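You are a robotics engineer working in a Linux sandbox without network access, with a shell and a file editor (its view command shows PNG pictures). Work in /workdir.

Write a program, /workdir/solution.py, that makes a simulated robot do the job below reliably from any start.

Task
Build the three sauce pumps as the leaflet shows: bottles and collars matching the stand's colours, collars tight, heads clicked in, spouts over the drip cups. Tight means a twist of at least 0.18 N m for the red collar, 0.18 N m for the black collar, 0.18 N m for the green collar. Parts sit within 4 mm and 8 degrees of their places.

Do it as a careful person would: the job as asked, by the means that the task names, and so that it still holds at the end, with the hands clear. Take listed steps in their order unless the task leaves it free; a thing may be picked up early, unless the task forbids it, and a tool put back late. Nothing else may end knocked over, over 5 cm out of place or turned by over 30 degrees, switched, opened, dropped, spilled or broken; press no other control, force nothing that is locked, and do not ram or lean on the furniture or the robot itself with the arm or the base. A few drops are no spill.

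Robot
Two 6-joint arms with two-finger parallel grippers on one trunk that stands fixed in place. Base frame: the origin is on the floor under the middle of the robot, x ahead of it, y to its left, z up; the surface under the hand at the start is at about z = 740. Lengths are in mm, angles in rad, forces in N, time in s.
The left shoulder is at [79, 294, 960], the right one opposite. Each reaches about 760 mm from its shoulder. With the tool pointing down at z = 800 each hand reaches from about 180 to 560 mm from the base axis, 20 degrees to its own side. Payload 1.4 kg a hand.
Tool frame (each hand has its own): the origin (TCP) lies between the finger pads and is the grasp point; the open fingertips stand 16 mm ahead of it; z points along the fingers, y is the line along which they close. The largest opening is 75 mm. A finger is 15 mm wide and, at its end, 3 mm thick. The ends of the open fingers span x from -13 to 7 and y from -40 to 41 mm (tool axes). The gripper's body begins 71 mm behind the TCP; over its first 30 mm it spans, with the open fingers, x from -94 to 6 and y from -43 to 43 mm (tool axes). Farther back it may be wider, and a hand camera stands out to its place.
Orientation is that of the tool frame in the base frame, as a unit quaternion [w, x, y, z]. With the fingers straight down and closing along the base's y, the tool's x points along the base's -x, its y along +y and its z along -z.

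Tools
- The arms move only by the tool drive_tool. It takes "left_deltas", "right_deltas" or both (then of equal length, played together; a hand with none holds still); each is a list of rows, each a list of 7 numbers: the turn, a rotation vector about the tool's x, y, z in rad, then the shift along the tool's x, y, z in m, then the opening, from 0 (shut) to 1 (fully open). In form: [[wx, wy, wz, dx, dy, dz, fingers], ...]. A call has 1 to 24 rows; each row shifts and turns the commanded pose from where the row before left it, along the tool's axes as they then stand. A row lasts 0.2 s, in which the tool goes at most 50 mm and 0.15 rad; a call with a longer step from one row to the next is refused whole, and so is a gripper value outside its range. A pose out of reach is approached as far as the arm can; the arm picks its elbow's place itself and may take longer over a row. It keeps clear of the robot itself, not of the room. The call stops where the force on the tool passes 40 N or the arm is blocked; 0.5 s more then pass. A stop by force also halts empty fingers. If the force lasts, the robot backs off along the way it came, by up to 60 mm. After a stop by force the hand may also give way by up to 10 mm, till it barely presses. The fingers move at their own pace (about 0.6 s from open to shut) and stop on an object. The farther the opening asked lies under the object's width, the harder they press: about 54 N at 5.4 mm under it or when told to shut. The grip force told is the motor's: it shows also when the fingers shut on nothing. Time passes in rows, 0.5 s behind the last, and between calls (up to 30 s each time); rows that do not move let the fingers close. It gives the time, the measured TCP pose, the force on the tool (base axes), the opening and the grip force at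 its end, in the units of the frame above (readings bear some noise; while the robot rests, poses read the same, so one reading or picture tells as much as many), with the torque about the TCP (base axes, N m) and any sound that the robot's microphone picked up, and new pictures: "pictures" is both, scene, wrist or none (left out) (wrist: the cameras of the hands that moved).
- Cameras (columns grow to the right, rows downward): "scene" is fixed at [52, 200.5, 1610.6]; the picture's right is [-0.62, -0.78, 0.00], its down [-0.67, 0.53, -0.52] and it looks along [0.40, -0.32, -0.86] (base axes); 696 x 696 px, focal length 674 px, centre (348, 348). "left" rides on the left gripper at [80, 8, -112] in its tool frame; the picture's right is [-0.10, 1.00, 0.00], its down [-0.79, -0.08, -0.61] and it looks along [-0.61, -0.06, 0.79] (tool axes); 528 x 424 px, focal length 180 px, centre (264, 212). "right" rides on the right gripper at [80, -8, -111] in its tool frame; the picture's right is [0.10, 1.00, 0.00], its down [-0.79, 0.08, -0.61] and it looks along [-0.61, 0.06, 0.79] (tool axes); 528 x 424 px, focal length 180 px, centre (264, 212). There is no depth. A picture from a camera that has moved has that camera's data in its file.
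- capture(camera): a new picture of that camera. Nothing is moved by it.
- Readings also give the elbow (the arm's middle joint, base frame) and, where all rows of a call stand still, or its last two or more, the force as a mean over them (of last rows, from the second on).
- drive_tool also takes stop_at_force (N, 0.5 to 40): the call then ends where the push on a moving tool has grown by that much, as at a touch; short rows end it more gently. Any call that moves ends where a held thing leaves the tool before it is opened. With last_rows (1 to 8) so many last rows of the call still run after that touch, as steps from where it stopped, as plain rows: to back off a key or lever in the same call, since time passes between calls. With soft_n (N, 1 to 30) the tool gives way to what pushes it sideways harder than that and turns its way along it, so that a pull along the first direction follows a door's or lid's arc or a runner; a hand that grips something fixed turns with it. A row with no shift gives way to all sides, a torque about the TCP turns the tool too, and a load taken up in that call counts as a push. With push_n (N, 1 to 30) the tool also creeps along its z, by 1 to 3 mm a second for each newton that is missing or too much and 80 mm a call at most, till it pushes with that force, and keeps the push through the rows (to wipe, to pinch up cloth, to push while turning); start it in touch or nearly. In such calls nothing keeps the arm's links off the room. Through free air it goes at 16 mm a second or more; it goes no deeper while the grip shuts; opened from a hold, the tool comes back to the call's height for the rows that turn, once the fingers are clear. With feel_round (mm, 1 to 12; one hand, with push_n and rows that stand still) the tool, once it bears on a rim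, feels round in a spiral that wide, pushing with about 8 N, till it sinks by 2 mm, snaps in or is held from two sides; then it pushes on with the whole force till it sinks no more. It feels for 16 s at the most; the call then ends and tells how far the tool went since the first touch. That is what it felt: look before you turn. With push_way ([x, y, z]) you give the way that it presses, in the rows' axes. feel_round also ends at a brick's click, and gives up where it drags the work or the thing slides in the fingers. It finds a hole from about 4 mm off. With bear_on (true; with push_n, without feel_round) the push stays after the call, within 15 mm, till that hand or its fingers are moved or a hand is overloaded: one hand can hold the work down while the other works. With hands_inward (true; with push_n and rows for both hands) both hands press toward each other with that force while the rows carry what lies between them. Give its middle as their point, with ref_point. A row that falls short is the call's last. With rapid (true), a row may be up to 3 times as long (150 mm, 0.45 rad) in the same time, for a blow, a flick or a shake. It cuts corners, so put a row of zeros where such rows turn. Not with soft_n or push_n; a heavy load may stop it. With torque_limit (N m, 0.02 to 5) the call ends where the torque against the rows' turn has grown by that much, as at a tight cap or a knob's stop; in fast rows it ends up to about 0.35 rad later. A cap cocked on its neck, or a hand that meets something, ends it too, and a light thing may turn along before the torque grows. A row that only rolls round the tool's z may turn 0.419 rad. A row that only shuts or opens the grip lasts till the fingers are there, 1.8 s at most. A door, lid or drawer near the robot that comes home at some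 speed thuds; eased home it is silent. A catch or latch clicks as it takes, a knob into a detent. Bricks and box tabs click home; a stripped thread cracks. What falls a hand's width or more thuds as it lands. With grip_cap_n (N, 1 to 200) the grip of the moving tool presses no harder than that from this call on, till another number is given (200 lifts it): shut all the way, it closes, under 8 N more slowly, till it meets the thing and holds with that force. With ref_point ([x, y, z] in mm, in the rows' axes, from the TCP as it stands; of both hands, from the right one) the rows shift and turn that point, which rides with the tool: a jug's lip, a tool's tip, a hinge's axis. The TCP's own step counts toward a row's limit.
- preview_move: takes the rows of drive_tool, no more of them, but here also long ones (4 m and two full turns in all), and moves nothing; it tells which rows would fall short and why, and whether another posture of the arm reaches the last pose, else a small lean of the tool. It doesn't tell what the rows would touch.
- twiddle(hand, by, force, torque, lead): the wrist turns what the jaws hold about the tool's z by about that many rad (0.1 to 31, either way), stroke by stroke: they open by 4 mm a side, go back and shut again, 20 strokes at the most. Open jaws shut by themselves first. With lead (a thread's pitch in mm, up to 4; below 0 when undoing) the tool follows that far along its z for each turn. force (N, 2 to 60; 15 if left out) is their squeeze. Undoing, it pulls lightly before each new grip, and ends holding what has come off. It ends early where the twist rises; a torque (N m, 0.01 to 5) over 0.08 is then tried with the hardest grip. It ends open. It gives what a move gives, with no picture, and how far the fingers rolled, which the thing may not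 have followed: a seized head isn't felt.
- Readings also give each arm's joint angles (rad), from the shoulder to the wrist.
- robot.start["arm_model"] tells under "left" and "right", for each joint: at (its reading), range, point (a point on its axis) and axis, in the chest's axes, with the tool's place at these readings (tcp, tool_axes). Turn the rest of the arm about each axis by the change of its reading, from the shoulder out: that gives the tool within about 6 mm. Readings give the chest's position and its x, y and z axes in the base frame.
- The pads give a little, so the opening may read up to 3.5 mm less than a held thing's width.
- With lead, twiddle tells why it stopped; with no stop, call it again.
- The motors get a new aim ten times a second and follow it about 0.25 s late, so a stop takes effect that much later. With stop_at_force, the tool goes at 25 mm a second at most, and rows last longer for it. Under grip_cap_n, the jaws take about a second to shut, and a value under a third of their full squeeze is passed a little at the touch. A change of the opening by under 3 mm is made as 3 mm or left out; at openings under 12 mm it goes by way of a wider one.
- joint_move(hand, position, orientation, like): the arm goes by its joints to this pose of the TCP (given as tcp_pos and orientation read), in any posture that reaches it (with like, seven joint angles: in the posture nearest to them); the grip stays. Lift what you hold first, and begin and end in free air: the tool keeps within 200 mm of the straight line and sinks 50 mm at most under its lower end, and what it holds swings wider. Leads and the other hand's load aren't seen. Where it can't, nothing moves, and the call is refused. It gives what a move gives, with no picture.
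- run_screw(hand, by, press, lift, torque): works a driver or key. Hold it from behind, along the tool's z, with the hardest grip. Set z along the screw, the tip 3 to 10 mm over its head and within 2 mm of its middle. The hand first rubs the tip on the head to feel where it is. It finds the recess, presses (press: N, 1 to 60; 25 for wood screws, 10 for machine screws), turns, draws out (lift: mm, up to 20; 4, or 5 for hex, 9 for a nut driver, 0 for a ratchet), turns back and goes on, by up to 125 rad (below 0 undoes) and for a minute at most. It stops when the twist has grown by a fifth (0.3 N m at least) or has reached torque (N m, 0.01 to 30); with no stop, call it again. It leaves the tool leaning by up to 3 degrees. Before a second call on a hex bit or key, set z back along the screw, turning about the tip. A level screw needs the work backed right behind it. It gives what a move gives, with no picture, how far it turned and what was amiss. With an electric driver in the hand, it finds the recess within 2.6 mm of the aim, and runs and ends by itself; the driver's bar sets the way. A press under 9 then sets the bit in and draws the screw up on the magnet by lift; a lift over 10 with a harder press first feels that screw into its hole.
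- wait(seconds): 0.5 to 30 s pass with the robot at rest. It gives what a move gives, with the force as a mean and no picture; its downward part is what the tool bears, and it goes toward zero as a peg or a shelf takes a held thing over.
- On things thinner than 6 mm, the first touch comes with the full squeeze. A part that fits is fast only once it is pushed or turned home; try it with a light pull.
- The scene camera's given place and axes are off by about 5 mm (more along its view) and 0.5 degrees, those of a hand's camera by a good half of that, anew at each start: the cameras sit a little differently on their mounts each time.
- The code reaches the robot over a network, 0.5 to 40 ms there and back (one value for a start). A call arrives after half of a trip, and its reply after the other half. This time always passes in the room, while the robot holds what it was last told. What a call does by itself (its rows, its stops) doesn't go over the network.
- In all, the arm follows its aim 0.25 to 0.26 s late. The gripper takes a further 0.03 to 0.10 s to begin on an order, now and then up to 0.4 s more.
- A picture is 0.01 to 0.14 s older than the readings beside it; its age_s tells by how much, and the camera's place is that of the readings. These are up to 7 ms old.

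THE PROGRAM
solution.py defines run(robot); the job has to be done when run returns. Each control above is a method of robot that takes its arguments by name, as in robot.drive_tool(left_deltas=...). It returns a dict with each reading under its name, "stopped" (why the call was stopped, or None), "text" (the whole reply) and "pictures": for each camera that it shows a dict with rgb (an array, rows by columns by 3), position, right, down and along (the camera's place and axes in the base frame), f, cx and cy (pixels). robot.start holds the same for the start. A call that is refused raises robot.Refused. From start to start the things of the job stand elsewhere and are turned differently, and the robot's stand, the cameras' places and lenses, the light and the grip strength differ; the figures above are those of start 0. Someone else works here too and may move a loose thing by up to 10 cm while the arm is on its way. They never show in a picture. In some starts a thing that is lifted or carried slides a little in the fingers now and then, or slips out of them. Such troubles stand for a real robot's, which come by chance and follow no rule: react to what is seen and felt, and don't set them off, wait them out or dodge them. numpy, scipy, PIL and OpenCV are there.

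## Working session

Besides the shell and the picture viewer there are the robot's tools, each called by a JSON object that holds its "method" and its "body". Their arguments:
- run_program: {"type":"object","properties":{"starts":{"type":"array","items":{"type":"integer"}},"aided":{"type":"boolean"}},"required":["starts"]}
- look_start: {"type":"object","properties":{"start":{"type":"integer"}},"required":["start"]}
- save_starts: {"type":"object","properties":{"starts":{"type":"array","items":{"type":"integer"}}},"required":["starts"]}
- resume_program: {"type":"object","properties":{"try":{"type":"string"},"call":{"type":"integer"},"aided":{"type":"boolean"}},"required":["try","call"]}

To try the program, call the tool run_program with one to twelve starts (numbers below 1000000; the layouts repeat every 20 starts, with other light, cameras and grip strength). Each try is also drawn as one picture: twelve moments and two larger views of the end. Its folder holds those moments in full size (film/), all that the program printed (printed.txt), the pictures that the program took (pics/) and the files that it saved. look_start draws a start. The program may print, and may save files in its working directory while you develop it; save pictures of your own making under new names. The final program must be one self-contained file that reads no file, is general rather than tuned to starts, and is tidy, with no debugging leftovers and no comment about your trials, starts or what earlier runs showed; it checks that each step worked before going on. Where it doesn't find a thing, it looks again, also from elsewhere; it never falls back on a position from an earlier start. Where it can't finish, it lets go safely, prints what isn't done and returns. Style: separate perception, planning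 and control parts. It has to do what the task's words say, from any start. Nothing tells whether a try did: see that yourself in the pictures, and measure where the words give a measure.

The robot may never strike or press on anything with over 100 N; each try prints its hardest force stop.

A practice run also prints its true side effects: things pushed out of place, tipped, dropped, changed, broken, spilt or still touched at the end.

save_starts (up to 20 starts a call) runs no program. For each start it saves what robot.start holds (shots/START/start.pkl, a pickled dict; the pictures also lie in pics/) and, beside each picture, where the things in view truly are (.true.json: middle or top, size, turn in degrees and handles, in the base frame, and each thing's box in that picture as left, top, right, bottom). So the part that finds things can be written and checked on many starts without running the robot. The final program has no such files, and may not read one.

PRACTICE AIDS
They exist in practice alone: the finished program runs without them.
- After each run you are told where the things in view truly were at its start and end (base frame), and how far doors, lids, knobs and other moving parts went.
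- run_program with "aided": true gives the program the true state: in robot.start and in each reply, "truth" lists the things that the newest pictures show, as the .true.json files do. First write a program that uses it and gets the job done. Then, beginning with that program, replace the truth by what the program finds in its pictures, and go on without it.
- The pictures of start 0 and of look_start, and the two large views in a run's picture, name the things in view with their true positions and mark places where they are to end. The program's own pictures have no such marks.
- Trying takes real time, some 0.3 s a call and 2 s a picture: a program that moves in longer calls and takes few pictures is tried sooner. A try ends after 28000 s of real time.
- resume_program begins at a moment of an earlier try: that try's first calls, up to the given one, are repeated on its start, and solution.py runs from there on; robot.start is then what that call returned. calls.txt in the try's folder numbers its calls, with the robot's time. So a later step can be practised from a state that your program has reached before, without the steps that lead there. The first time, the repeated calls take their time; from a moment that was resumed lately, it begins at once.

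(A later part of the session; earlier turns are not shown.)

```bash
cd /workdir; cat src/f_track.py src/e_world.py
```

```text
from f_detect import *

# ======================================================================================================================
# Perception: keeping track of the parts that are known
# ======================================================================================================================

FINE, COARSE = (2.5, 1.2, 0.7, 0.6), (6, 3, 1.5, 1, 0.7)


def farthest_shift(part, pose):
    """How far a part's surface would have to go for it to take this pose; a turn that does not show is left out."""
    if not part.kind.turns:
        pose = frame(rot_between(part.pose[:3, 2], pose[:3, 2]) @ part.pose[:3, :3], pose[:3, 3])
    return norm(apply(pose, part.kind.corners) - apply(part.pose, part.kind.corners)).max()


def refit_resting(world, part, views, turn=2 * DEG, way=1.5, may_flip=False):
    """Corrects the pose of a part that lies loose, if the views bear it out."""
    scene = world.all_but(part)
    fit = fit_part(views, part, scene, turn, way, (3, 1.5, 1, 0.7))
    if may_flip and part.kind.name in ("bottle", "drip cup", "collar"):
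        rival = fit_part(views, Part(part.kind, flipped(part.kind, part.pose)), scene, turn, 2 * way, COARSE)
        P('  flip', fit.support, rival.support)  #dbg
        upright_bias = 0.05 * np.sign(np.round(part.pose[2, 2]))
        fit = rival if rival.support > max(0.4, fit.support + 0.02 + upright_bias) else fit
    if may_flip and part.kind is HEAD:
        rivals = [fit_part(views, Part(HEAD, pose), scene, 4 * turn, way, COARSE) for pose in spun(part.pose, 10)]
        rival = max(rivals, key=lambda fit: fit.merit)
        P('  spin', fit.merit, rival.merit)  #dbg
        fit = rival if rival.merit > fit.merit + 0.05 * fit.count else fit
    P('  refit', part.kind, pose_step(part.pose @ shift(part.shape.centre), fit.pose @ shift(part.shape.centre)) * D6, fit.count, fit.support)  #dbg
    if fit.good:
        part.pose = fit.pose
    snap(views[0], [part], world.bodies(), 'refit', part.middle)  #dbg
    return fit


def refit_seated(world, part, views, way, along=()):
    """Corrects the place of a part that stands plumb, and of those that go along with it.

    way is the doubt about it: one number, or one along the first view's line of sight and one across it.
    """
    centre = on_axis(part.shape.centre[2])
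    sight, deep = axes_from(EZ, apply(part.pose, centre) - views[0].eye), np.broadcast_to(way, 2)
    covariance = block_diag(np.diag(np.square([0.001, 0.001, 0.03])), sight * np.square([deep[1], deep[0], 0.4]) @ sight.T)
    fit = fit_body(views, part, [body for body in world.all_but(part) if body not in along], covariance, FINE, centre, along)
    P('  seated' if not along else '  track', part.kind, apply(fit.pose, centre) - apply(part.pose, centre), fit.count, fit.support)  #dbg
    if fit.usable:
        moved = upright(apply(fit.pose, centre) * (1, 1, 0) + part.pose[2, 3] * EZ, heading(fit.pose[:3, 0]))
        motion = moved @ inverse(part.pose)
        for body in (part, *along):
            body.pose = motion @ body.pose
    return fit


def refit_level(world, collar, views):
    """A loose collar rests higher by up to a pitch, as the starts of the threads happen to meet."""
    def support(pose):
        return fit_body(views, Body(collar.shape, pose), world.all_but(collar), spread(0.002, 0.3), FINE[1:]).support

    higher = shift(0.8 * THREAD_PITCH * EZ) @ collar.pose
    if support(higher) > support(collar.pose) + 0.1:
        collar.pose = higher


def refit_head(world, head, views, reach=np.pi):
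    """Turns a seated head to where the views show its spout. Till it is clicked in, it leans and swings freely."""
    scene, covariance = world.all_but(head), np.diag(np.square([0.05, 0.05, 0.15, 0.7, 0.7, 0.8]))
    angles = heading(head.pose[:3, 0]) + np.arange(-reach, reach, 12 * DEG)
    fit = max((fit_body(views, Body(head.shape, pose), scene, covariance, (4, 2, 1, 0.7), np.zeros(3))
               for pose in upright(head.pose[:3, 3], angles)), key=lambda fit: fit.merit)
    P('  head', pose_step(head.pose, fit.pose) * D6, 'heading', np.degrees(heading(fit.pose[:3, 0])), fit.count, fit.support, tell_truth(head))  #dbg
    if fit.good:
        head.pose = upright(head.pose[:3, 3], heading(fit.pose[:3, 0]))
    return fit


def steer_by(world, arm, view, stack, point):
    """Corrects the hand's pose, across the line of sight to a point, by where a pump's parts show in its view."""
    sight = axes_from(point - view.eye, EZ)
    covariance = block_diag((0.25 * DEG) ** 2 * np.eye(3), sight * np.square([1.5, 1.5, 0.1]) @ sight.T)
    fit = fit_body([view], stack[0], [body for body in world.all_but(stack[0]) if body not in stack], covariance, FINE,
                   apply(inverse(stack[0].pose), point), stack[1:])
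    P('  steer', apply(fit.pose @ inverse(stack[0].pose), point) - point, fit.count, fit.support)  #dbg
    if fit.usable:
        back = stack[0].pose @ inverse(fit.pose)
        view.pose = back @ view.pose
        arm.saw_tool_at(back @ arm.tool)


def fit_held(world, arm, view, swing, slide, widths):
    """The held part's pose, if it may have swung between the pads and slid across the line of sight."""
    part, tool = arm.held, arm.tool[:3, :3]
    sight = axes_from(apply(part.pose, arm.site) - view.eye, tool[:, 1])
    covariance = block_diag(tool * np.square([0.7 * DEG, swing, 0.7 * DEG]) @ tool.T,
                            sight * np.square([slide, 0.5, 0.05]) @ sight.T)
    return fit_body([view], part, world.all_but(part), covariance, widths, arm.site)


def set_held(arm, pose):
    P('  in hand', arm.held.kind, pose_step(arm.in_hand @ shift(arm.site), inverse(arm.tool) @ pose @ shift(arm.site)) * D6)  #dbg
    arm.held.pose, arm.in_hand = pose, inverse(arm.tool) @ pose


def refit_held(world, arm, view):
    """Corrects the held part's pose in the hand a little; tells whether the view showed it."""
    fit = fit_held(world, arm, view, 0.7 * DEG, 1.2, FINE)
    shown = fit.support > 0.25 and fit.count > 6
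    if shown:
        set_held(arm, fit.pose)
    return shown


def notice_slip(world, arm, view):
    """Corrects the held part's pose in the hand only if another one fits clearly better; tells whether it did.

    A picture hardly shows a slip along the line of sight, so that share is inferred: things slip downward.
    """
    part = arm.held
    firm = fit_held(world, arm, view, 0.3 * DEG, 0.4, FINE[1:])
    slipped = max((fit_held(world, arm, view, *doubt) for doubt in (
        (3 * DEG, 2, FINE), (8 * DEG, 5, COARSE), (20 * DEG, 8, (12, *COARSE)))), key=lambda fit: fit.support)
    moved = farthest_shift(part, slipped.pose)
    P('  slip?', firm.count, firm.support, slipped.count, slipped.support, moved)  #dbg
    slid = slipped.good and slipped.support - firm.support > max(0.37 * slipped.support, 5.5 / slipped.count) and moved > 1
    if slid:
        site, closing = apply(part.pose, arm.site), arm.tool[:3, 1]
        sight, down = unit(site - view.eye), closing * closing[2] - EZ
        shown = down - sight * (sight @ down)
        fall = max(0, (apply(slipped.pose, arm.site) - site) @ shown / (shown @ shown + 0.05))
        set_held(arm, shift(fall * (sight @ down) * sight) @ slipped.pose)
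        refit_held(world, arm, view)
    snap(view, [part], world.all_but(None), 'slipped' if slid else 'held', part.middle)  #dbg
    return slid


def check_loose_parts(world, views, low, high):
    """Corrects the loose parts between two corners, and strikes out those that the views show to be gone."""
    for part in world.loose():
        near = best_views(views, part, 5) if (part.middle > low).all() and (part.middle < high).all() else []
        if near:
            fit = refit_resting(world, part, near, 4 * DEG, 2.5, may_flip=True)
            if fit.count > 60 and fit.support < 0.3:
                world.parts.remove(part)
                P('  struck out', part.kind, part.middle)  #dbg


def seat_of(world, part, colour):
    """The pose, nearest in its heading, at which a part sits in a pump."""
    name = part.kind.name
    lowest = {"collar": TIGHT_LEVEL, "head": CLICKED_LEVEL}.get(name, FITTINGS[name].seat)
    highest = FITTINGS[name].seat + THREAD_PITCH * (name == "collar")
    level = lowest if part.fast else np.clip(part.pose[2, 3], lowest, highest)
    return upright(world.spot(name, colour, level), heading(part.pose[:3, 0]))


def spout_miss(head):
    """The angle by which a head has to turn for its spout to be over the cup."""
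    return wrap(SPOUT_HEADING - heading(head.pose[:3, 0]))


def is_done(part):
    """Whether a part that sits in its pump needs no more work."""
    if part.kind is HEAD:
        return part.fast and abs(spout_miss(part)) < 5 * DEG
    return part.fast or part.kind.name != "collar"


def holds_spring(world, tube, views):
    """Whether a coil shows in a tube's mouth, which is dark and smooth when empty; None if no view shows the mouth."""
    scene, fillings = [body for body in world.all_but(tube) if body.shape is not SPRING.shape], []
    for view in best_views(views, tube, 5):
        pose = fit_body([view], tube, scene, spread(0.002, 1), FINE).pose
        rim, coil = (apply(pose, circle_points(on_axis(TUBE_HEIGHT), EZ, radius, 20)[0]) for radius in (9, 5.6))
        pixels, depth = view.project(np.array([rim, coil]))
        shown = view.inside(pixels, depth).all() and (first_hits(scene + view.robot, view.eye, rim - view.eye)[0] > 1).all()
        if shown and 2 * BORE_RADIUS * view.focal / depth.mean() * unit(view.eye - rim[0])[2] > 9:
            rim, coil = view.colours(pixels)
            fillings.append((np.percentile(coil[:, 0], 80) + np.median(coil[:, 3])) / np.percentile(rim[:, 0], 70))
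    P('  mouth', tube.station, np.array(fillings) * 100)  #dbg
    return np.median(fillings) > 0.6 if fillings else None


def sits_right(world, part, views):
    """Whether the views bear out that a part sits in its pump; its pose and those of the parts under it follow them."""
    name = part.kind.name
    stack, part.pose = world.stack(name, part.station), seat_of(world, part, part.station)
    if part.kind is HEAD:
        refit_seated(world, stack[0], views, 1.5, stack[1:])
        part.pose = seat_of(world, part, part.station)
        fit = refit_head(world, part, views)
        snap(views[0], [Body(part.shape, fit.pose)], world.all_but(part), 'sits', part.middle)  #dbg
        return fit.support > 0.42 and gap_between(fit.pose, part.pose)[0] < 3.5
    if part.kind is SPRING:
        refit_seated(world, stack[0], views, 1.5, [*stack[1:], part])
        snap(views[0], [part], world.bodies(), 'sits', part.middle)  #dbg
        return bool(holds_spring(world, stack[0], views))
    if stack:
        refit_seated(world, part, views, 1.5, stack)
    if name == "collar" and not part.fast:
        refit_level(world, part, views)
    seat = seat_of(world, part, part.station)
    seated = refit_seated(world, part, views, 0.5 if stack else 2.0)
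    free = fit_body(views, part, world.all_but(part), spread(10 * DEG, 5), COARSE)
    P('  sits?', part.kind, part.pose[:3, 3] - seat[:3, 3], np.degrees(heading(part.pose[:3, 0])), seated.count, seated.support, 'free', free.support, pose_step(part.pose, free.pose) * D6, tell_truth(part))  #dbg
    snap(views[0], [part], world.bodies(), 'sits', part.middle)  #dbg
    if free.good and free.support > seated.support + 0.15 and farthest_shift(part, free.pose) > FITTINGS[name].snug:
        part.pose = free.pose
        return False
    return seated.support > 0.2 and norm(part.pose[:2, 3] - seat[:2, 3]) < 3.7


def check_pumps(world, views):
    """Strikes out each pump whose bottle the views show to be gone from its pocket."""
    for colour in STATION_Y:
        bottle = world.seated("bottle", colour)
        if bottle:
            fit = fit_body(best_views(views, bottle, 4), bottle, world.all_but(bottle), spread(0.02, 1.5), (3, 1.5, 1, 0.7))
            P('  pump', colour, fit.count, fit.support)  #dbg
            if fit.count > 100 and fit.support < 0.2:
                world.parts = [part for part in world.parts if part.station != colour or part.kind is CUP]


def check_springs(world, views):
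    """Brings the record in line with what the mouths of the open pumps show."""
    for colour in STATION_Y:
        if all(world.stack("spring", colour)) and not world.seated("head", colour):
            seat = Part(SPRING, upright(world.spot("spring", colour, FITTINGS["spring"].seat)))
            filled, seat.station = holds_spring(world, world.seated("tube", colour), views), colour
            if filled is not None:
                world.parts = [part for part in world.parts if part.kind is not SPRING or norm(part.middle - seat.middle) > 9]
                world.parts += [seat] if filled else []


def recognise_seated(world):
    """Gives a station to each part that was taken for loose but sits in an empty place of a pump."""
    for name, colour in itertools.product(FITTINGS, STATION_Y):
        for part in world.loose():
            if part.kind.name == name != "spring" and part.kind.colour in ("", colour) and all(world.stack(name, colour)):
                leeway = max(FITTINGS[name].snug, 3.5)
                if not world.seated(name, colour) and farthest_shift(part, seat_of(world, part, colour)) < leeway:
                    part.station = colour
from d_vision import *
from dbg import P, D6, snap, tell_truth, describe, checkpoint  #dbg

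# ======================================================================================================================
# Perception: what is known of the room, and where the hands' cameras are in it
# ======================================================================================================================


class World:
    """unseen holds room that is shunned till it has been looked at, and doubted the places where a part was not.

    first_place is the pose at which the board lay at the start.
    """

    def __init__(self, base_pose):
        self.base_pose = base_pose
        self.arms = [ArmState(name, base_pose) for name in ("left", "right")]
        self.parts, self.obstacles, self.unseen, self.doubted = [], [], [], []
        self.scene_pose, self.first_place = None, np.eye(4)
        self.rejected = []  #dbg

    def bodies(self, without=()):
        """All that rests in the room."""
        held = [arm.held for arm in self.arms]
        return FIXTURE + self.obstacles + [p for p in self.parts if p not in held and p not in without]

    def all_but(self, part):
        """Everything else that may hide a part, held things too."""
        return FIXTURE + self.obstacles + [p for p in self.parts if p is not part]

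    def other(self, arm):
        return self.arms[1 - self.arms.index(arm)]

    def missing(self):
        return list((Counter(KIT) - Counter(part.kind for part in self.parts)).elements())

    def loose(self):
        return [body for body in self.bodies() if isinstance(body, Part) and body.station is None]

    def seated(self, name, colour):
        return next((part for part in self.parts if part.kind.name == name and part.station == colour), None)

    def stack(self, name, colour):
        """The parts of a pump that guide the named one, the foremost first."""
        return [self.seated(guide, colour) for guide in FITTINGS[name].guides]

    def spot(self, name, colour, level):
        """The point at a level on the axis along which the named part goes in."""
        for guide in self.stack(name, colour)[:1]:
            return apply(guide.pose, on_axis(level - guide.pose[2, 3]))
        return np.array([RING_X if name == CUP.name else POCKET_X, STATION_Y[colour], level])

    def board_shift(self):
        """How far the rack has come from its first place."""
        rack = np.array([RACK_X, HOLDER_YS[1], 0])
        return norm(apply(self.first_place, rack) - rack)

    def forget(self, part):
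        self.parts.remove(part)
        self.doubted.append(part.middle)


def fit_mount(arm, pictures, openings):
    """Finds where the hand's camera sits from the outlines of the fingers."""
    views = [View(picture, arm.mount) for picture in pictures]

    def measure(pose, about):
        pairs = []
        for view, opening in zip(views, openings):
            view.pose, bodies = pose, GRIPPER.bodies(np.eye(4), opening)[:3]
            edges = Edges(view, bodies[:2], bodies)
            pairs.append((edges, -edges.jacobian(about)))
        return pairs

    return fit_pose(arm.mount, np.zeros(3), spread(0.1 * DEG, 1.5), measure, (5, 3, 2, 1, 0.7))


def hand_view(world, arm, picture, unsure=()):
    """A hand camera's picture with its true pose, found from what rests in it; the arm's calibration learns from it."""
    tool_in_camera = inverse(arm.mount)
    guess, pivot = arm.tool @ arm.mount, tool_in_camera[:3, 3]
    view = View(picture, guess, GRIPPER.bodies(tool_in_camera, arm.opening)[:3], world.other(arm).bodies())
    scene, doubt = world.bodies(), arm.model.doubt(arm.q)
    if arm.held:
        scene = scene + [Body(arm.held.shape, arm.tool @ arm.in_hand)]
    blur = view.focal * (np.sqrt(doubt.diagonal()[:3].max()) + np.sqrt(doubt.diagonal()[3:].max()) / 300)
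    marks = FIXTURE if len(Edges(view, FIXTURE, scene)) > 350 else world.bodies(unsure)
    fit = fit_camera(view, marks, scene, doubt, (2.5, 1.2, 0.7), pivot) if blur < 3.5 else Fit(guess, None)
    if fit.support < 0.45:
        first, view.pose = fit, guess
        search_camera(view, 4 * doubt, pivot)
        fit = max(first, fit_camera(view, marks, scene, doubt, (6, 3, 1.5, 1, 0.7), pivot), key=lambda f: f.support)
    view.located = fit.support > 0.33 and fit.count > 25
    view.pose, view.fit = fit.pose if view.located else guess, fit
    if view.located:
        arm.saw_tool_at(view.pose @ tool_in_camera, fit.information / 4 + np.linalg.inv(spread(0.1, 100)))
    return view


def scene_view(world, picture):
    view = View(picture, world.base_pose @ picture_pose(picture) if world.scene_pose is None else world.scene_pose)
    view.others = [body for arm in world.arms for body in arm.bodies()]
    return view


def locate_scene_camera(world, view):
    world.scene_pose = fit_camera(view, FIXTURE, world.bodies(), spread(0.03, 15), (8, 4, 2, 1, 0.7)).pose


def follow_board(world, view):
    """The board is loose. If the fixed camera shows it pushed, all that does not ride on it gets its new place."""
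    others = [body for body in world.all_but(None) if body not in FIXTURE]

    def fit(turn, way, widths):
        covariance = np.diag(np.square([1e-5, 1e-5, turn, way, way, 1e-3]))
        return fit_body([view], FIXTURE[0], others, covariance, widths, along=FIXTURE[1:])

    still, pushed = fit(1e-5, 1e-3, (1,)), fit(0.05, 20, (14, 7, 3, 1.5, 1))
    if pushed.support < max(0.3, still.support + 0.08):
        return
    back = inverse(pushed.pose)
    P('BOARD MOVED', pose_step(np.eye(4), pushed.pose) * D6, still.support, pushed.support)  #dbg
    view.pose = world.scene_pose = back @ world.scene_pose
    world.first_place = back @ world.first_place
    for body in world.obstacles + world.unseen + [part for part in world.loose() if ground(part.middle) < 0]:
        body.pose = back @ body.pose
    for arm in world.arms:
        arm.model.move_frame(back)
        arm.seen_miss = np.zeros(6)
```

```bash
cd /workdir; cat src/f_detect.py
```

```text
from e_world import *

# ======================================================================================================================
# Perception: finding the loose things
# ======================================================================================================================


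STAR = np.array([way for way in itertools.product((-1, 0, 1), repeat=3) if any(way)], float)


def ramp(value, low, high):
    return np.clip((value - low) / (high - low), 0, 1)


def blurred(image, sigma):
    return cv2.GaussianBlur(np.asarray(image, np.float32), (0, 0), sigma)


def find_leaflet(views):
    """The leaflet as a body, from the step in brightness along its outline; None if it does not show."""
    t = np.linspace(-0.92, 0.92, 12)
    u, v = np.r_[t, t, -1 + 0 * t, 1 + 0 * t], np.r_[0 * t, 1 + 0 * t, 0.5 + t / 2, 0.5 + t / 2]
    outward = np.repeat([[0, -1], [0, 1], [-1, 0], [1, 0]], len(t), 0) / (LEAFLET_HALF, LEAFLET_LENGTH)
    pairs = np.vstack([leaflet_face(*(np.c_[u, v] + way * outward).T) for way in (-8, 8)])
    paper = []
    for view in views:
        level = cv2.morphologyEx(np.log(view.balanced().min(-1) + 10), cv2.MORPH_CLOSE, np.ones((5, 5)))
        paper.append(np.where(view.covered(view.robot + FIXTURE, 3), np.nan, blurred(level, 1)).astype(np.float32))

    def score(places):
        points, total = apply(upright(np.c_[places[:, :2], np.full(len(places), TABLE_Z)], places[:, 2]), pairs), 0
        for view, level in zip(views, paper):
            pixels, depth = view.project(points)
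            inner, outer = np.split(np.where(view.inside(pixels, depth), sample(level, pixels), np.nan), 2, 1)
            total = total + np.nansum(np.clip(inner - outer, -0.05, 0.15), 1)
        return total

    grid = np.stack(np.meshgrid(np.arange(140.0, 320, 8), np.arange(-330.0, 331, 8), np.arange(-0.5, 0.51, 0.04)), -1)
    grid = grid.reshape(-1, 3)
    best = grid[np.concatenate([score(part) for part in np.array_split(grid, 8)]).argmax()]
    leaflet = Body(leaflet_shape(), upright((best[0], best[1], TABLE_Z), best[2]))
    fit = fit_body(views, leaflet, FIXTURE, np.diag(np.r_[3e-4, 3e-4, 0.03, 8, 8, 0.1] ** 2), (5, 3, 1.5, 1))
    return Body(leaflet.shape, fit.pose) if fit.support > 0.4 and fit.count > 40 else None


def render(view, bodies, step=2):
    """Depth and material of these bodies and the table, at every step-th pixel."""
    rows, columns = np.mgrid[:view.size[1] // step, :view.size[0] // step]
    rays = view.rays(np.c_[columns.ravel(), rows.ravel()] * step + (step - 1) / 2)
    covered = view.covered(bodies, 1)[::step, ::step][:rows.shape[0], :rows.shape[1]].ravel()
    depth, material = np.full(len(rays), np.inf), np.zeros(len(rays), int)
    depth[covered], material[covered], _ = first_hits(bodies, view.eye, rays[covered])
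    return depth.reshape(rows.shape), material.reshape(rows.shape)


def local_level(image, weight, sigma):
    """The smooth level of an image among the weighted pixels; small things that stand out are left out of it."""
    small, weight = (cv2.resize(a.astype(np.float32), None, fx=0.25, fy=0.25, interpolation=cv2.INTER_AREA)
                     for a in (image * weight, weight))
    small, trust = small / np.maximum(weight, 1e-6), weight
    for tolerance in (0.12, 0.06, 0.04):
        level = blurred(small * trust, sigma / 4) / np.maximum(blurred(trust, sigma / 4), 1e-6)
        trust = weight / (1 + ((small - level) / tolerance) ** 4)
    return cv2.resize(level, image.shape[::-1], interpolation=cv2.INTER_LINEAR)


class Evidence:
    """For each material and each pixel of a view: whether a part of it shows there (-1 to 1), and how much that says."""

    def __init__(self, view, bodies):
        self.view = view
        depth, behind = render(view, bodies)
        self.depth, self.behind = (cv2.resize(a, tuple(view.size), interpolation=cv2.INTER_NEAREST)
                                   for a in (np.minimum(depth, 1e4).astype(np.float32), behind.astype(np.uint8)))
        self.free = ~view.covered(view.robot, 3)
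        self.on_table = self.depth > 9e3
        red, green, blue = cv2.split(np.log(blurred(view.balanced(), 0.7) + 6))
        self.warm, self.yellow, light = red - green, green - blue, (red + green + blue) / 3
        board = (self.behind == BROWN) & self.free & (np.abs(self.warm - 0.3) < 0.15)
        self.light = light - (np.percentile(light[board], 70) if board.sum() > 300 else 4.6)
        self.neutral = 1 - ramp(np.hypot(self.warm, self.yellow), 0.14, 0.26)

    def near(self, mask, pixels):
        return cv2.dilate(mask.astype(np.uint8), np.ones((2 * pixels + 1,) * 2, np.uint8)) > 0

    def _coloured(self, material):
        if material == YELLOW:
            return ramp(self.yellow, 0.45, 0.7) * (1 - ramp(self.warm, 0.45, 0.6)) * ramp(self.warm, -0.1, 0.05)
        return ramp(self.warm, 0.5, 0.75) if material == RED else ramp(-self.warm, 0.15, 0.35)

    def _black(self):
        share = (1 - ramp(np.hypot(self.warm, self.yellow) + 0.12 * self.light, 0.12, 0.24)) * ramp(-self.light, -0.1, 0.3)
        return share, np.where((self.behind == GREY) & ~self.on_table & (share > 0.3), 0.1, 1)

    def _white(self):
        table = self.on_table & self.free & (self.neutral > 0.5) & (self.light > -0.1)
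        tint = self.warm + self.yellow
        stands_out = self.light - local_level(self.light, table, 14) + tint - local_level(tint, table, 20)
        on_board = self.neutral * ramp(self.light, -0.25, 0.1)
        share = np.where(self.on_table, self.neutral * (0.3 * ramp(np.abs(stands_out), 0.03, 0.1) +
                                                        0.7 * ramp(stands_out, 0.03, 0.12)), on_board)
        unclear = self.near(self.on_table, 1) & self.near(~self.on_table, 1) | (self.behind == GREY) & ~self.on_table
        return share, np.where(unclear & (self.neutral > 0.5), 0, np.where(self.on_table, 0.6, 1))

    def _coil(self):
        level = self.view.balanced().mean(-1)
        speckle = blurred(np.abs(level - cv2.medianBlur(level, 5)), 1.0)
        plain = self.free & ((self.behind == BROWN) | self.on_table)
        speckle = speckle / max(np.median(speckle[plain]), 0.25)
        borders = cv2.morphologyEx(self.behind, cv2.MORPH_GRADIENT, np.ones((5, 5), np.uint8)) > 0
        greyer = 1 - ramp(self.warm + self.yellow, 0.25, 0.5)
        share = np.where(self.on_table, 1, greyer) * ramp(speckle, 1.4, 3.2)
        return share, np.where((borders | ~plain) & (share > 0.3), 0.03, 1)

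    def votes(self, material):
        """Weighted vote, weight and depth of what is known, as the channels of one image."""
        if material in (RED, GREEN, YELLOW):
            share, weight = self._coloured(material), 1.0
        else:
            share, weight = {BLACK: self._black, WHITE: self._white, COIL: self._coil}[material]()
        unclear = self.near(self.behind == material, 1) | self.near((self.behind == PAPER) | (self.behind == UNKNOWN), 3)
        weight = weight * self.free * np.where(unclear, share < 0.3, 1)
        weight = weight * (1 - 0.7 * sum(self._coloured(m) for m in (RED, GREEN, YELLOW) if m != material).clip(0, 1))
        return cv2.merge([np.asarray(a, np.float32) for a in ((2 * share - 1) * weight, weight, self.depth)])


def vote(evidence, images, points):
    """How much the views agree that a table of points lies within parts, from -1 to 1."""
    total = np.zeros(points.shape[:-1] + (2,), np.float32)
    for seen, image in zip(evidence, images):
        view = seen.view
        local = cv2.transform(points, inverse(view.pose)[:3].astype(np.float32))
        depth = np.maximum(local[..., 2], 1)
        pixels = local[..., :2] * (np.float32(view.focal) / depth)[..., None] + view.centre.astype(np.float32)
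        found = cv2.remap(image, pixels, None, cv2.INTER_NEAREST)
        sharpness = (depth > 15) * (depth < found[..., 2] + 3) / (1 + (depth / np.float32(1.6 * view.focal)) ** 2)
        total += found[..., :2] * sharpness[..., None]
    return total[..., 0] / (total[..., 1] + 0.35)


class Cloud:
    """The votes of some views for one material, on a grid over a part of the room."""

    def __init__(self, evidence, material, low, high, step):
        self.low, self.step = np.asarray(low, float), step
        self.points = np.stack(np.meshgrid(*[np.arange(a, b, step, dtype=np.float32) for a, b in zip(low, high)],
                                           indexing="ij"), -1)
        table = self.points.reshape(len(self.points), -1, 3)
        self.values = vote(evidence, [seen.votes(material) for seen in evidence], table).reshape(self.points.shape[:3])

    def at(self, points):
        places = np.moveaxis((points - self.low) / self.step, -1, 0)
        return ndimage.map_coordinates(self.values, places, order=1, cval=-1.0)

    def clear(self, body, margin):
        """Takes the votes out of and around a body."""
        corners = (apply(body.pose, body.shape.corners) - self.low) / self.step
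        block = tuple(slice(max(int(a) - 3, 0), max(int(b) + 4, 0)) for a, b in zip(corners.min(0), corners.max(0)))
        values = self.values[block]
        distance = body.distance(self.points[block].reshape(-1, 3), margin + 1).reshape(values.shape)
        values[distance < margin] = np.minimum(values[distance < margin], 0)
        values[distance < -1.5] = -1

    def peaks(self, size, count):
        smooth = ndimage.gaussian_filter(self.values, 0.45 * size / self.step, mode="constant", cval=-1)
        found = np.nonzero((smooth == ndimage.maximum_filter(smooth, 5)) & (smooth > 0.02))
        return self.points[found][np.argsort(-smooth[found])[:count]].astype(float)

    def likeness(self, kind, poses):
        """How well a part at each pose fills the votes, stands out from them, and could lie still."""
        filled = self.at(apply(poses, kind.core)).mean(-1) - np.maximum(self.at(apply(poses, kind.halo)), 0).mean(-1)
        resting = np.exp(40 * (kind.nearest_rest(poses)[..., 2] - 1))
        resting = resting * np.where(poses[..., 2, 2] > 0.9, 2 if kind.stands else 1, 1)
        return filled + 0.08 * resting - 0.02 * np.clip(np.abs(kind.hover(poses)) - 1, 0, 8)

    def matches(self, kind, peak, random):
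        """The few poses about a peak at which a part of this kind is most likely, with their likeness."""
        turns = Rotation.random(400 if kind.turns == 0 else 1500, random).as_matrix()
        poses = frame(turns, peak - turns @ kind.anchor)
        poses = np.concatenate([poses, shift(-kind.hover(poses)[:, None] * EZ) @ poses])
        poses, found = poses[np.argsort(-self.likeness(kind, poses))[:200]], []
        while len(poses) and len(found) < 4:
            pose = poses[0]
            unlike = poses[:, :3, 2] @ pose[:3, 2] < 0.7
            poses = poses[unlike | (poses[:, :3, 0] @ pose[:3, 0] < 0.7) & (kind.turns == 1)]
            for scale in 0.75 ** np.arange(9):
                steps = np.vstack([np.zeros(6), random.normal(size=(50, 6))]) * scale * np.repeat([0.22, 5], 3)
                trials = pose @ shift(kind.anchor) @ frame(rot(steps[:, :3]), steps[:, 3:]) @ shift(-kind.anchor)
                likeness = self.likeness(kind, trials)
                pose = trials[likeness.argmax()]
            found.append((likeness.max(), kind, pose))
        return found


def find_heaps(world, views, low, high):
    """Bodies about what is coloured and too big to be a part, such as a cloth."""
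    scene, heaps = world.bodies(), []
    evidence = [Evidence(view, scene) for view in views]
    clouds = [Cloud(evidence, material, low, high, 8.0) for material in (RED, GREEN, YELLOW)]
    labels, count = ndimage.label(ndimage.binary_opening(np.max([cloud.values for cloud in clouds], 0) > 0.3))
    for points in (clouds[0].points[labels == k + 1] for k in range(count)):
        if len(points) > 800:
            shape, cells = Shape(UNKNOWN), np.floor(points[:, :2] / 64)
            for cell in np.unique(cells, axis=0):
                inside = points[(cells == cell).all(1)]
                inside = np.vstack([inside, inside * (1, 1, 0) + TABLE_Z * EZ])
                outer = inside[np.unique((inside @ unit(STAR).T).argmax(0))]
                shape.hull(*[outer + 5 * way for way in np.vstack([np.eye(3), -np.eye(3)])])
            heaps.append(Body(shape.finish(), np.eye(4)))
    return heaps


def best_views(views, body, count):
    """The views that show the most of a body."""
    def worth(view):
        pixels, depth = view.project(body.middle)
        shown = view.inside(pixels, depth, -30) and len(Edges(view, [body], FIXTURE + [body]))
        return shown * view.focal / (abs(depth) + 100)

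    worths = np.array([worth(view) for view in views])
    return [views[k] for k in np.argsort(-worths)[:count] if worths[k] > 0]


def laid_to_rest(kind, pose):
    """The nearest pose at which the part lies still on the ground, or stands plumb in a holder."""
    pose = turned(pose, rot_between(kind.nearest_rest(pose), EZ), apply(pose, kind.anchor))
    hover = kind.hover(pose)
    if kind is TUBE and pose[2, 2] > 0.9 and norm(IN_RACK - pose[:3, 3]).min() < 9:
        return shift((IN_RACK[0, 2] - pose[2, 3]) * EZ) @ pose
    return shift(-hover * EZ) @ pose if hover < 4 else pose


def flipped(kind, pose):
    return turned(pose, rot(np.pi * pose[:3, 0]), apply(pose, kind.shape.centre))


def spun(pose, count):
    """The pose turned about its own axis, in so many steps all round."""
    return pose @ upright(np.zeros(3), np.arange(1, count) * 2 * np.pi / count)


def fit_part(views, part, scene, turn, way, widths):
    """The best fit near the part's pose; one at rest is preferred to a free one that is hardly better."""
    free = fit_body(views, part, scene, spread(turn, way), widths)
    resting = laid_to_rest(part.kind, free.pose)
    if gap_between(resting, free.pose)[1] > 2.5 * turn:
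        return free
    level = fit_body(views, Body(part.shape, resting), scene, np.diag(np.r_[0.004, 0.004, turn, way, way, 0.4] ** 2),
                     widths[-3:])
    level.support += 0.03
    return max(free, level, key=lambda fit: fit.support)


def find_parts(world, views, wanted, low, high):
    """Adds to the world those of the wanted kinds, all of one material, that the views show."""
    scene, random = world.bodies(), np.random.default_rng(0)
    cloud = Cloud([Evidence(view, scene) for view in views], wanted[0].material, low, high, 4.0)
    for body in scene:
        cloud.clear(body, 0)
    wanted, found = list(wanted), []
    groups = [[option for kind in dict.fromkeys(wanted) for option in cloud.matches(kind, peak, random)]
              for peak in cloud.peaks(wanted[0].thickness, 4 + 2 * len(wanted))]
    while wanted and groups:
        groups = [sorted(((cloud.likeness(kind, pose), kind, pose) for _, kind, pose in group if kind in wanted),
                         key=lambda option: -option[0]) for group in groups]
        groups = sorted(filter(None, groups), key=lambda group: group[0][0])
        if not groups or groups[-1][0][0] < -0.1:
            break
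        rivals = groups.pop()
        rivals = [option[1:] for option in rivals[:4] if option[0] > rivals[0][0] - 0.25]
        if rivals[0][0].turns != 1:
            kind, pose = rivals[0]
            rivals.append((kind, flipped(kind, pose)))
        rivals += [(kind, turn) for kind, pose in rivals if kind is HEAD for turn in spun(pose, 2)]
        near, judged = best_views(views, Part(*rivals[0]), 7), []
        for kind, pose in rivals:
            fit = fit_part(near, Part(kind, pose), scene, 0.2, 4, (3, 1.5, 1, 0.7))
            judged.append((2 * fit.support + cloud.likeness(kind, fit.pose), fit, kind))
        merit, fit, kind = max(judged, key=lambda entry: entry[0])
        part = Part(kind, fit.pose)
        part.debug = (merit, fit.support, fit.count, sorted(round(j[0], 2) for j in judged))  #dbg
        doubts = sum(norm(part.middle - place) < 15 for place in world.doubted)
        known = any((other.distance(apply(part.pose, kind.core), 1) < 0).mean() > 0.35
                    for other in world.parts + found if other.kind.name == kind.name)
        afloat = kind.hover(part.pose) > 30 and min(body.distance(apply(part.pose, kind.skin), 9).min() for body in scene) > 6
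        plain = kind is SPRING and cloud.likeness(kind, part.pose) < 0.3
        if merit > 0.95 + 0.15 * doubts and fit.support > 0.3 and not (known or afloat or plain):
            found.append(part)
            wanted.remove(kind)
            scene.append(part)
            cloud.clear(part, 6)
        else:  #dbg
            world.rejected.append(part)  #dbg
    world.parts += found
    for part in found: P('  found', part.kind, part.middle, 'up', part.pose[2, 2], np.array(part.debug[:2]) * 10, tell_truth(part))  #dbg


def find_racked_tubes(world, views):
    """Tubes that hang in the rack hardly stand out from the table behind them, so each hole is tried by outlines."""
    for tube in (Part(TUBE, upright(place)) for place in IN_RACK):
        near = best_views(views, tube, 7)
        if near and TUBE in world.missing() and all(norm(part.middle - tube.middle) > 20 for part in world.parts):
            fit = fit_part(near, tube, world.bodies(), 0.03, 1, (2, 1, 0.7))
            if fit.count > 120 and fit.support > 0.42:
                world.parts.append(Part(TUBE, fit.pose))
                world.parts[-1].debug = (2, fit.support, fit.count, [])  #dbg
                P('  found racked', tube.middle, fit.support)  #dbg


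def find_missing(world, views, low, high, names=tuple(FITTINGS)):
    """Adds to the world the missing parts, of these names, that the views show between two corners."""
    if TUBE.name in names:
        find_racked_tubes(world, views)
    for name in ("bottle", "drip cup", "collar", "tube", "spring"):
        missing = [kind for kind in world.missing() if kind.name in names]
        missing = [kind for kind in missing if kind.name == name or (name, kind) == ("tube", HEAD)]
        for material in dict.fromkeys(kind.material for kind in missing):
            find_parts(world, views, [kind for kind in missing if kind.material == material], low, high)
```

```bash
cd /workdir; cat src/m_job.py src/k_looking.py
```

```text
from l_skills import *

# ======================================================================================================================
# The job
# ======================================================================================================================

MOST_SETBACKS, FARTHEST_TOW = 7, 110.0


def lies_behind_rack(part):
    return part.middle[0] > RACK_X + 10 and part.middle[1] < -80


class Job:
    def __init__(self, robot):
        first = robot.start["pictures"]["scene"]
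        self.world = World(find_board(View(first, picture_pose(first))))
        self.control = Controller(robot, self.world)
        self.lookout = Lookout(self.control, np.random.default_rng(0))
        self.hands = Hands(self.lookout)
        self.setbacks = Counter()

    def undone(self):
        """The name and the pump of each part that is not done, in the leaflet's order."""
        parts = {task: self.world.seated(*task) for task in itertools.product(FITTINGS, STATION_Y)}
        return [task for task, part in parts.items() if part is None or not is_done(part)]

    def next_task(self):
        """Within a step, the pump that is farthest from the parts comes first, and one that gave trouble last."""
        undone = self.undone()
        given_up = {colour for name, colour in undone if self.setbacks[name, colour] >= MOST_SETBACKS}
        tasks = [task for task in undone if task[1] not in given_up]
        tasks = [task for task in tasks if task[0] == tasks[0][0]]
        side = sum(np.sign(part.middle[1]) for part in self.world.loose() if tasks and part.kind.name == tasks[0][0])
        return min(tasks, key=lambda task: (self.setbacks[task] // 2, side * STATION_Y[task[1]]), default=None)

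    def choose(self, name, colour):
        """A router for the part that is best put in next."""
        def suits(part):
            return part.kind.name == name and part.kind.colour in ("", colour) and part.station is None

        def router_for(part, ignoring=()):
            return self.hands.router(part, berths_in_pump(self.world, part, colour), ignoring)

        for part in [arm.held for arm in self.world.arms if arm.held]:
            if suits(part) and self.setbacks[name, colour] % 2:
                return router_for(part)
        self.empty_hands()
        if not any(map(suits, self.world.parts)):
            self.lookout.search()
        parts = sorted(filter(suits, self.world.parts), key=lambda part: part.middle[0] - 3 * part.middle[2])
        if not parts:
            raise Setback(f"no {name} is to be seen")
        return self.easiest(parts, router_for, self.setbacks[name, colour])

    def easiest(self, parts, router_for, setbacks):
        """The router for one of these parts. If all are hard to get at, what is in the way of one is moved first."""
        plans = []
        for router in map(router_for, parts):
            plans.append((router.plan_taking()[0], router))
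            if plans[-1][0] < REGRASP_COST:
                break
        cost, router = min(plans, key=lambda plan: plan[0])
        if cost < AWKWARD_COST + 12 - 4 * setbacks:
            return router
        for part, other in itertools.product(parts, self.world.loose()):
            if other is not part and other.distance(apply(part.pose, part.skin), 70).min() < 70:
                if router_for(part, [other]).plan_taking()[0] < min(cost - 4, AWKWARD_COST + 4):
                    self.hands.set_aside(other, part.middle)
                    return router_for(part)
        for part in filter(lies_behind_rack, parts):
            if self.world.board_shift() < FARTHEST_TOW - 20:
                self.draw_board_near(part)
                return router_for(part)
        if cost < NO_WAY:
            return router
        if setbacks % 2:
            self.world.forget(parts[0])
        raise Setback(f"no {parts[0].kind} can be taken", parts[0].middle)

    def draw_board_near(self, part):
        """Slides the board toward the robot, till its rack no longer keeps the hand from a part on the table."""
        for other in self.world.loose():
            if other.middle[1] < 250 and apply(other.pose, other.kind.corners)[:, 0].min() < -BOARD_HALF[0]:
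                self.hands.set_aside(other)
        self.hands.tow_board(-FARTHEST_TOW * EX, lambda: self.hands.router(part).cost_of_taking() < 4.5)

    def put_board_back(self):
        if self.world.board_shift() > 6 and self.setbacks["board"] < 4 and not any(arm.held for arm in self.world.arms):
            self.setbacks["board"] += 1
            self.attempt(self.hands.tow_board, np.zeros(3))

    def make_way(self):
        """Picks up early, and sets aside, each part that the pumps would put out of reach once they stand."""
        foreseen = [Part(kind, upright((POCKET_X, y, FITTINGS[kind.name].seat)))
                    for y in STATION_Y.values() for kind in (BOTTLES["red"], TUBE)]

        def shut_in(part):
            return (part.kind.name not in ("drip cup", "bottle") and abs(part.middle[1]) < 195 and part.middle[0] > 0
                    and self.hands.router(part, foreseen=foreseen).cost_of_taking() > 5)

        def router_for(part, ignoring=()):
            return self.hands.router(part, ignoring=ignoring).aim_at_free_places()

        def fetch(part, setbacks):
            self.hands.put_down(self.hands.carry(self.easiest([part], router_for, setbacks)))

        for setbacks in range(3):
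            parts = sorted(self.world.loose(), key=lambda part: part.middle[0])
            if all([self.attempt(self.empty_hands) and self.attempt(fetch, part, setbacks)
                    for part in parts if part in self.world.parts and shut_in(part)]):
                break

    def empty_hands(self):
        """Sets aside what the hands hold. What cannot be carried anywhere is put down where it is."""
        for arm in self.world.arms:
            for _ in range(3):
                if arm.held:
                    self.attempt(self.hands.set_aside, arm.held)
            if arm.held:
                self.hands.lower_and_let_go(arm)

    def do(self, name, colour):
        part = self.world.seated(name, colour)
        P('TASK', name, colour, 'fasten' if part else 'place')  #dbg
        if part is None:
            self.hands.insert(self.hands.carry(self.choose(name, colour)), colour)
        elif name == "collar":
            self.hands.tighten(part)
        else:
            self.hands.click_in(part)

    def attempt(self, action, *arguments):
        """Tells whether an action came off, and recovers if not."""
        try:
            action(*arguments)
        except Setback as setback:
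            self.recover(setback)
            return False
        return True

    def recover(self, setback):
        """Gets the hands clear and takes stock where the trouble was; a part that is lost meanwhile is looked for too."""
        for _ in range(3):
            P('SETBACK', setback, setback.place)  #dbg
            try:
                self.hands.come_free()
                if setback.place is not None and not any(arm.held for arm in self.world.arms):
                    self.lookout.search(setback.place)
                return
            except Setback as further:
                setback = setback if further.place is None else further

    def build(self):
        while task := self.next_task():
            checkpoint(self, task)  #dbg
            if not self.attempt(self.do, *task):
                self.setbacks[task] += 1
            elif not any(map(lies_behind_rack, self.world.loose())):
                self.put_board_back()

    def audit(self):
        """Looks over the stand once more; what has got out of place counts as not done."""
        shown = [part for part in self.world.parts if part.station and part.kind in (CUP, HEAD)]
        if shown:
            views = self.lookout.look_around(np.array([part.middle for part in shown]), 2, (220, 290))
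            above = self.lookout.look_from_above()
            for part in shown:
                if part in self.world.parts:
                    self.attempt(self.hands.confirm, part, best_views(views, part, 2) + [above])

    def finish(self):
        """Leaves nothing in the hands, and the hands clear."""
        any(self.attempt(self.empty_hands) for _ in range(3))
        for arm in self.world.arms:
            any(self.attempt(self.control.park, arm) for _ in range(3))

    def run(self):
        self.lookout.survey()
        checkpoint(self, None)  #dbg
        self.make_way()
        self.complete()

    def complete(self):
        for _ in range(3):
            self.build()
            self.put_board_back()
            self.audit()
            if self.next_task() is None:
                break
        self.finish()
        for name, colour in self.undone():
            print(f"Not done: the {name} of the {colour} pump.")
        if not self.undone():
            print("All three pumps are built.")


def run(robot):
    Job(robot).run()
from j_control import *

# ======================================================================================================================
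# Control: looking
# ======================================================================================================================

WORK_LOW, WORK_HIGH = np.array([-232.0, -470, -9]), np.array([262.0, 450, 135])
STRAY = np.array([70.0, 80, 0])
ROOM_LOW, ROOM_HIGH = np.array([-260.0, -560, -6]), np.array([330.0, 660, 230])


def grid_over(low, high, step=40.0):
    x, y = np.meshgrid(np.arange(low[0], high[0] + 1, step), np.arange(low[1], high[1] + 1, step))
    return np.stack([x, y, 0 * x + 10], -1).reshape(-1, 3)


class Lookout:
    """Takes pictures, moving the hands for them where need be, and brings the world's record in line with them."""

    def __init__(self, control, random):
        self.control, self.world, self.random = control, control.world, random
        self.last_view = {}

    def look(self, arm, *unsure):
        """A hand camera's view, located by what rests in it, the unsure parts aside.

        If it is far from what the readings say, the arm may not be at rest yet, or the board have been pushed.
        """
        for last_try in (False, True):
            expected = arm.tool
            view = self.last_view[arm] = hand_view(self.world, arm, self.control.picture(arm.name), unsure)
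            P('  look' if view.located else 'NOT LOCATED', arm.name[0], view.fit.count, view.fit.support, pose_step(expected, arm.tool) * D6)  #dbg
            if last_try or view.located and gap_between(expected, arm.tool)[0] < 5.5:
                return view
            self.control.rest(arm, 3)
            self.look_from_above()

    def glance(self, arm):
        """A hand camera's view, placed by the readings alone."""
        return View(self.control.picture(arm.name), arm.tool @ arm.mount,
                    GRIPPER.bodies(inverse(arm.mount), arm.opening)[:3])

    def look_from_above(self):
        view = scene_view(self.world, self.control.picture("scene"))
        follow_board(self.world, view)
        return view

    def find_mount(self, arm):
        pictures, openings = [], []
        for width in (MAX_OPENING, 25):
            self.control.set_fingers(arm, width)
            self.control.rest(arm)
            pictures.append(self.control.picture(arm.name))
            openings.append(arm.opening)
        arm.mount = fit_mount(arm, pictures, openings).pose

    def look_around(self, points, count, heights=(160, 240), arms=None, earlier=()):
        """Views of these points from new sides, by whichever hand gets the better ones."""
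        views, bodies = [], self.world.bodies()

        def seen_from(view):
            quality = sight_quality(view, points, view.pose, view.covered(view.robot, 8))
            return view.eye, quality * in_sight(bodies, view.eye, points)

        seen = [seen_from(view) for view in earlier]
        for _ in range(count):
            options = [(gain * (1 if joint_way(arm.q, HOME) > 60 else 0.6), arm, q) for arm in arms or self.world.arms
                       for q, gain in plan_look(self.world, arm, self.last_view[arm], points, seen, heights, self.random)]
            for _, arm, q in sorted(options, key=lambda option: -option[0])[:8]:
                try:
                    self.control.go(arm, q)
                except Setback:
                    continue
                view = self.look(arm)
                seen.append(seen_from(view))
                if view.located:
                    views.append(view)
                break
        return views

    def survey(self):
        """Calibrates the arms and finds the leaflet, the heaps and the parts."""
        world, (left, right) = self.world, self.world.arms
        first = scene_view(world, self.control.robot.start["pictures"]["scene"])
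        locate_scene_camera(world, first)
        behind = Shape(UNKNOWN).box((BOARD_HALF[0] + 30, -600, TABLE_Z), (400, 600, 300)).finish()
        beside = Shape(UNKNOWN).box((-300, BOARD_HALF[1] + 70, TABLE_Z), (400, 700, 190)).finish()
        world.unseen = [Body(behind, np.eye(4)), Body(beside, np.eye(4))]
        views = []
        for arm in world.arms:
            self.find_mount(arm)
            views.append(self.look(arm))
        views, points = [view for view in views if view.located], grid_over(WORK_LOW + 40, WORK_HIGH - 30)
        views += self.look_around(points[points[:, 1] > 80], 6, (190, 260), [left], views)
        views += self.look_around(points[points[:, 1] < 200], 2, (190, 260), [right], views)
        views += self.look_around(points[points[:, 1] < 200], 7, (150, 230), [right], views)
        self.control.park(right)
        views.append(scene_view(world, self.control.picture("scene")))
        locate_scene_camera(world, views[-1])
        first.pose = world.scene_pose
        leaflet = find_leaflet(views + [first])
        world.obstacles, world.unseen = ([leaflet], []) if leaflet else ([], world.unseen[:1])
        find_missing(world, views, WORK_LOW, WORK_HIGH, ["bottle"])
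        world.obstacles += find_heaps(world, views + [first], ROOM_LOW, ROOM_HIGH)
        find_missing(world, views, WORK_LOW, WORK_HIGH)
        P('SURVEY leaflet', leaflet and leaflet.pose[:3, 3], 'missing', *world.missing())  #dbg
        if world.missing():
            views += self.look_around(points, 5, (110, 200), earlier=views)
            find_missing(world, views, WORK_LOW, WORK_HIGH)
            P('SURVEY missing', *world.missing())  #dbg

    def search(self, place=None):
        """Takes stock anew of the parts about a place, or of all."""
        low, high = WORK_LOW - STRAY, WORK_HIGH + STRAY + self.world.board_shift() * EX
        points = grid_over(low + 80, high - 60)
        if place is not None:
            low, high = np.maximum(place - (160, 160, 400), low), np.minimum(place + (160, 160, 400), high)
            points = grid_over(low + 40, high - 30, 30)
        self.look_from_above()
        views = self.look_around(points, 14 if place is None else 5, (130, 230))
        for arm in self.world.arms:
            self.control.park(arm)
        views.append(self.look_from_above())
        check_loose_parts(self.world, views, low, high)
        check_pumps(self.world, views)
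        check_springs(self.world, views)
        find_missing(self.world, views, low, high + 50 * EZ)
        recognise_seated(self.world)
        P('SEARCHED', place, 'missing', *self.world.missing())  #dbg
```

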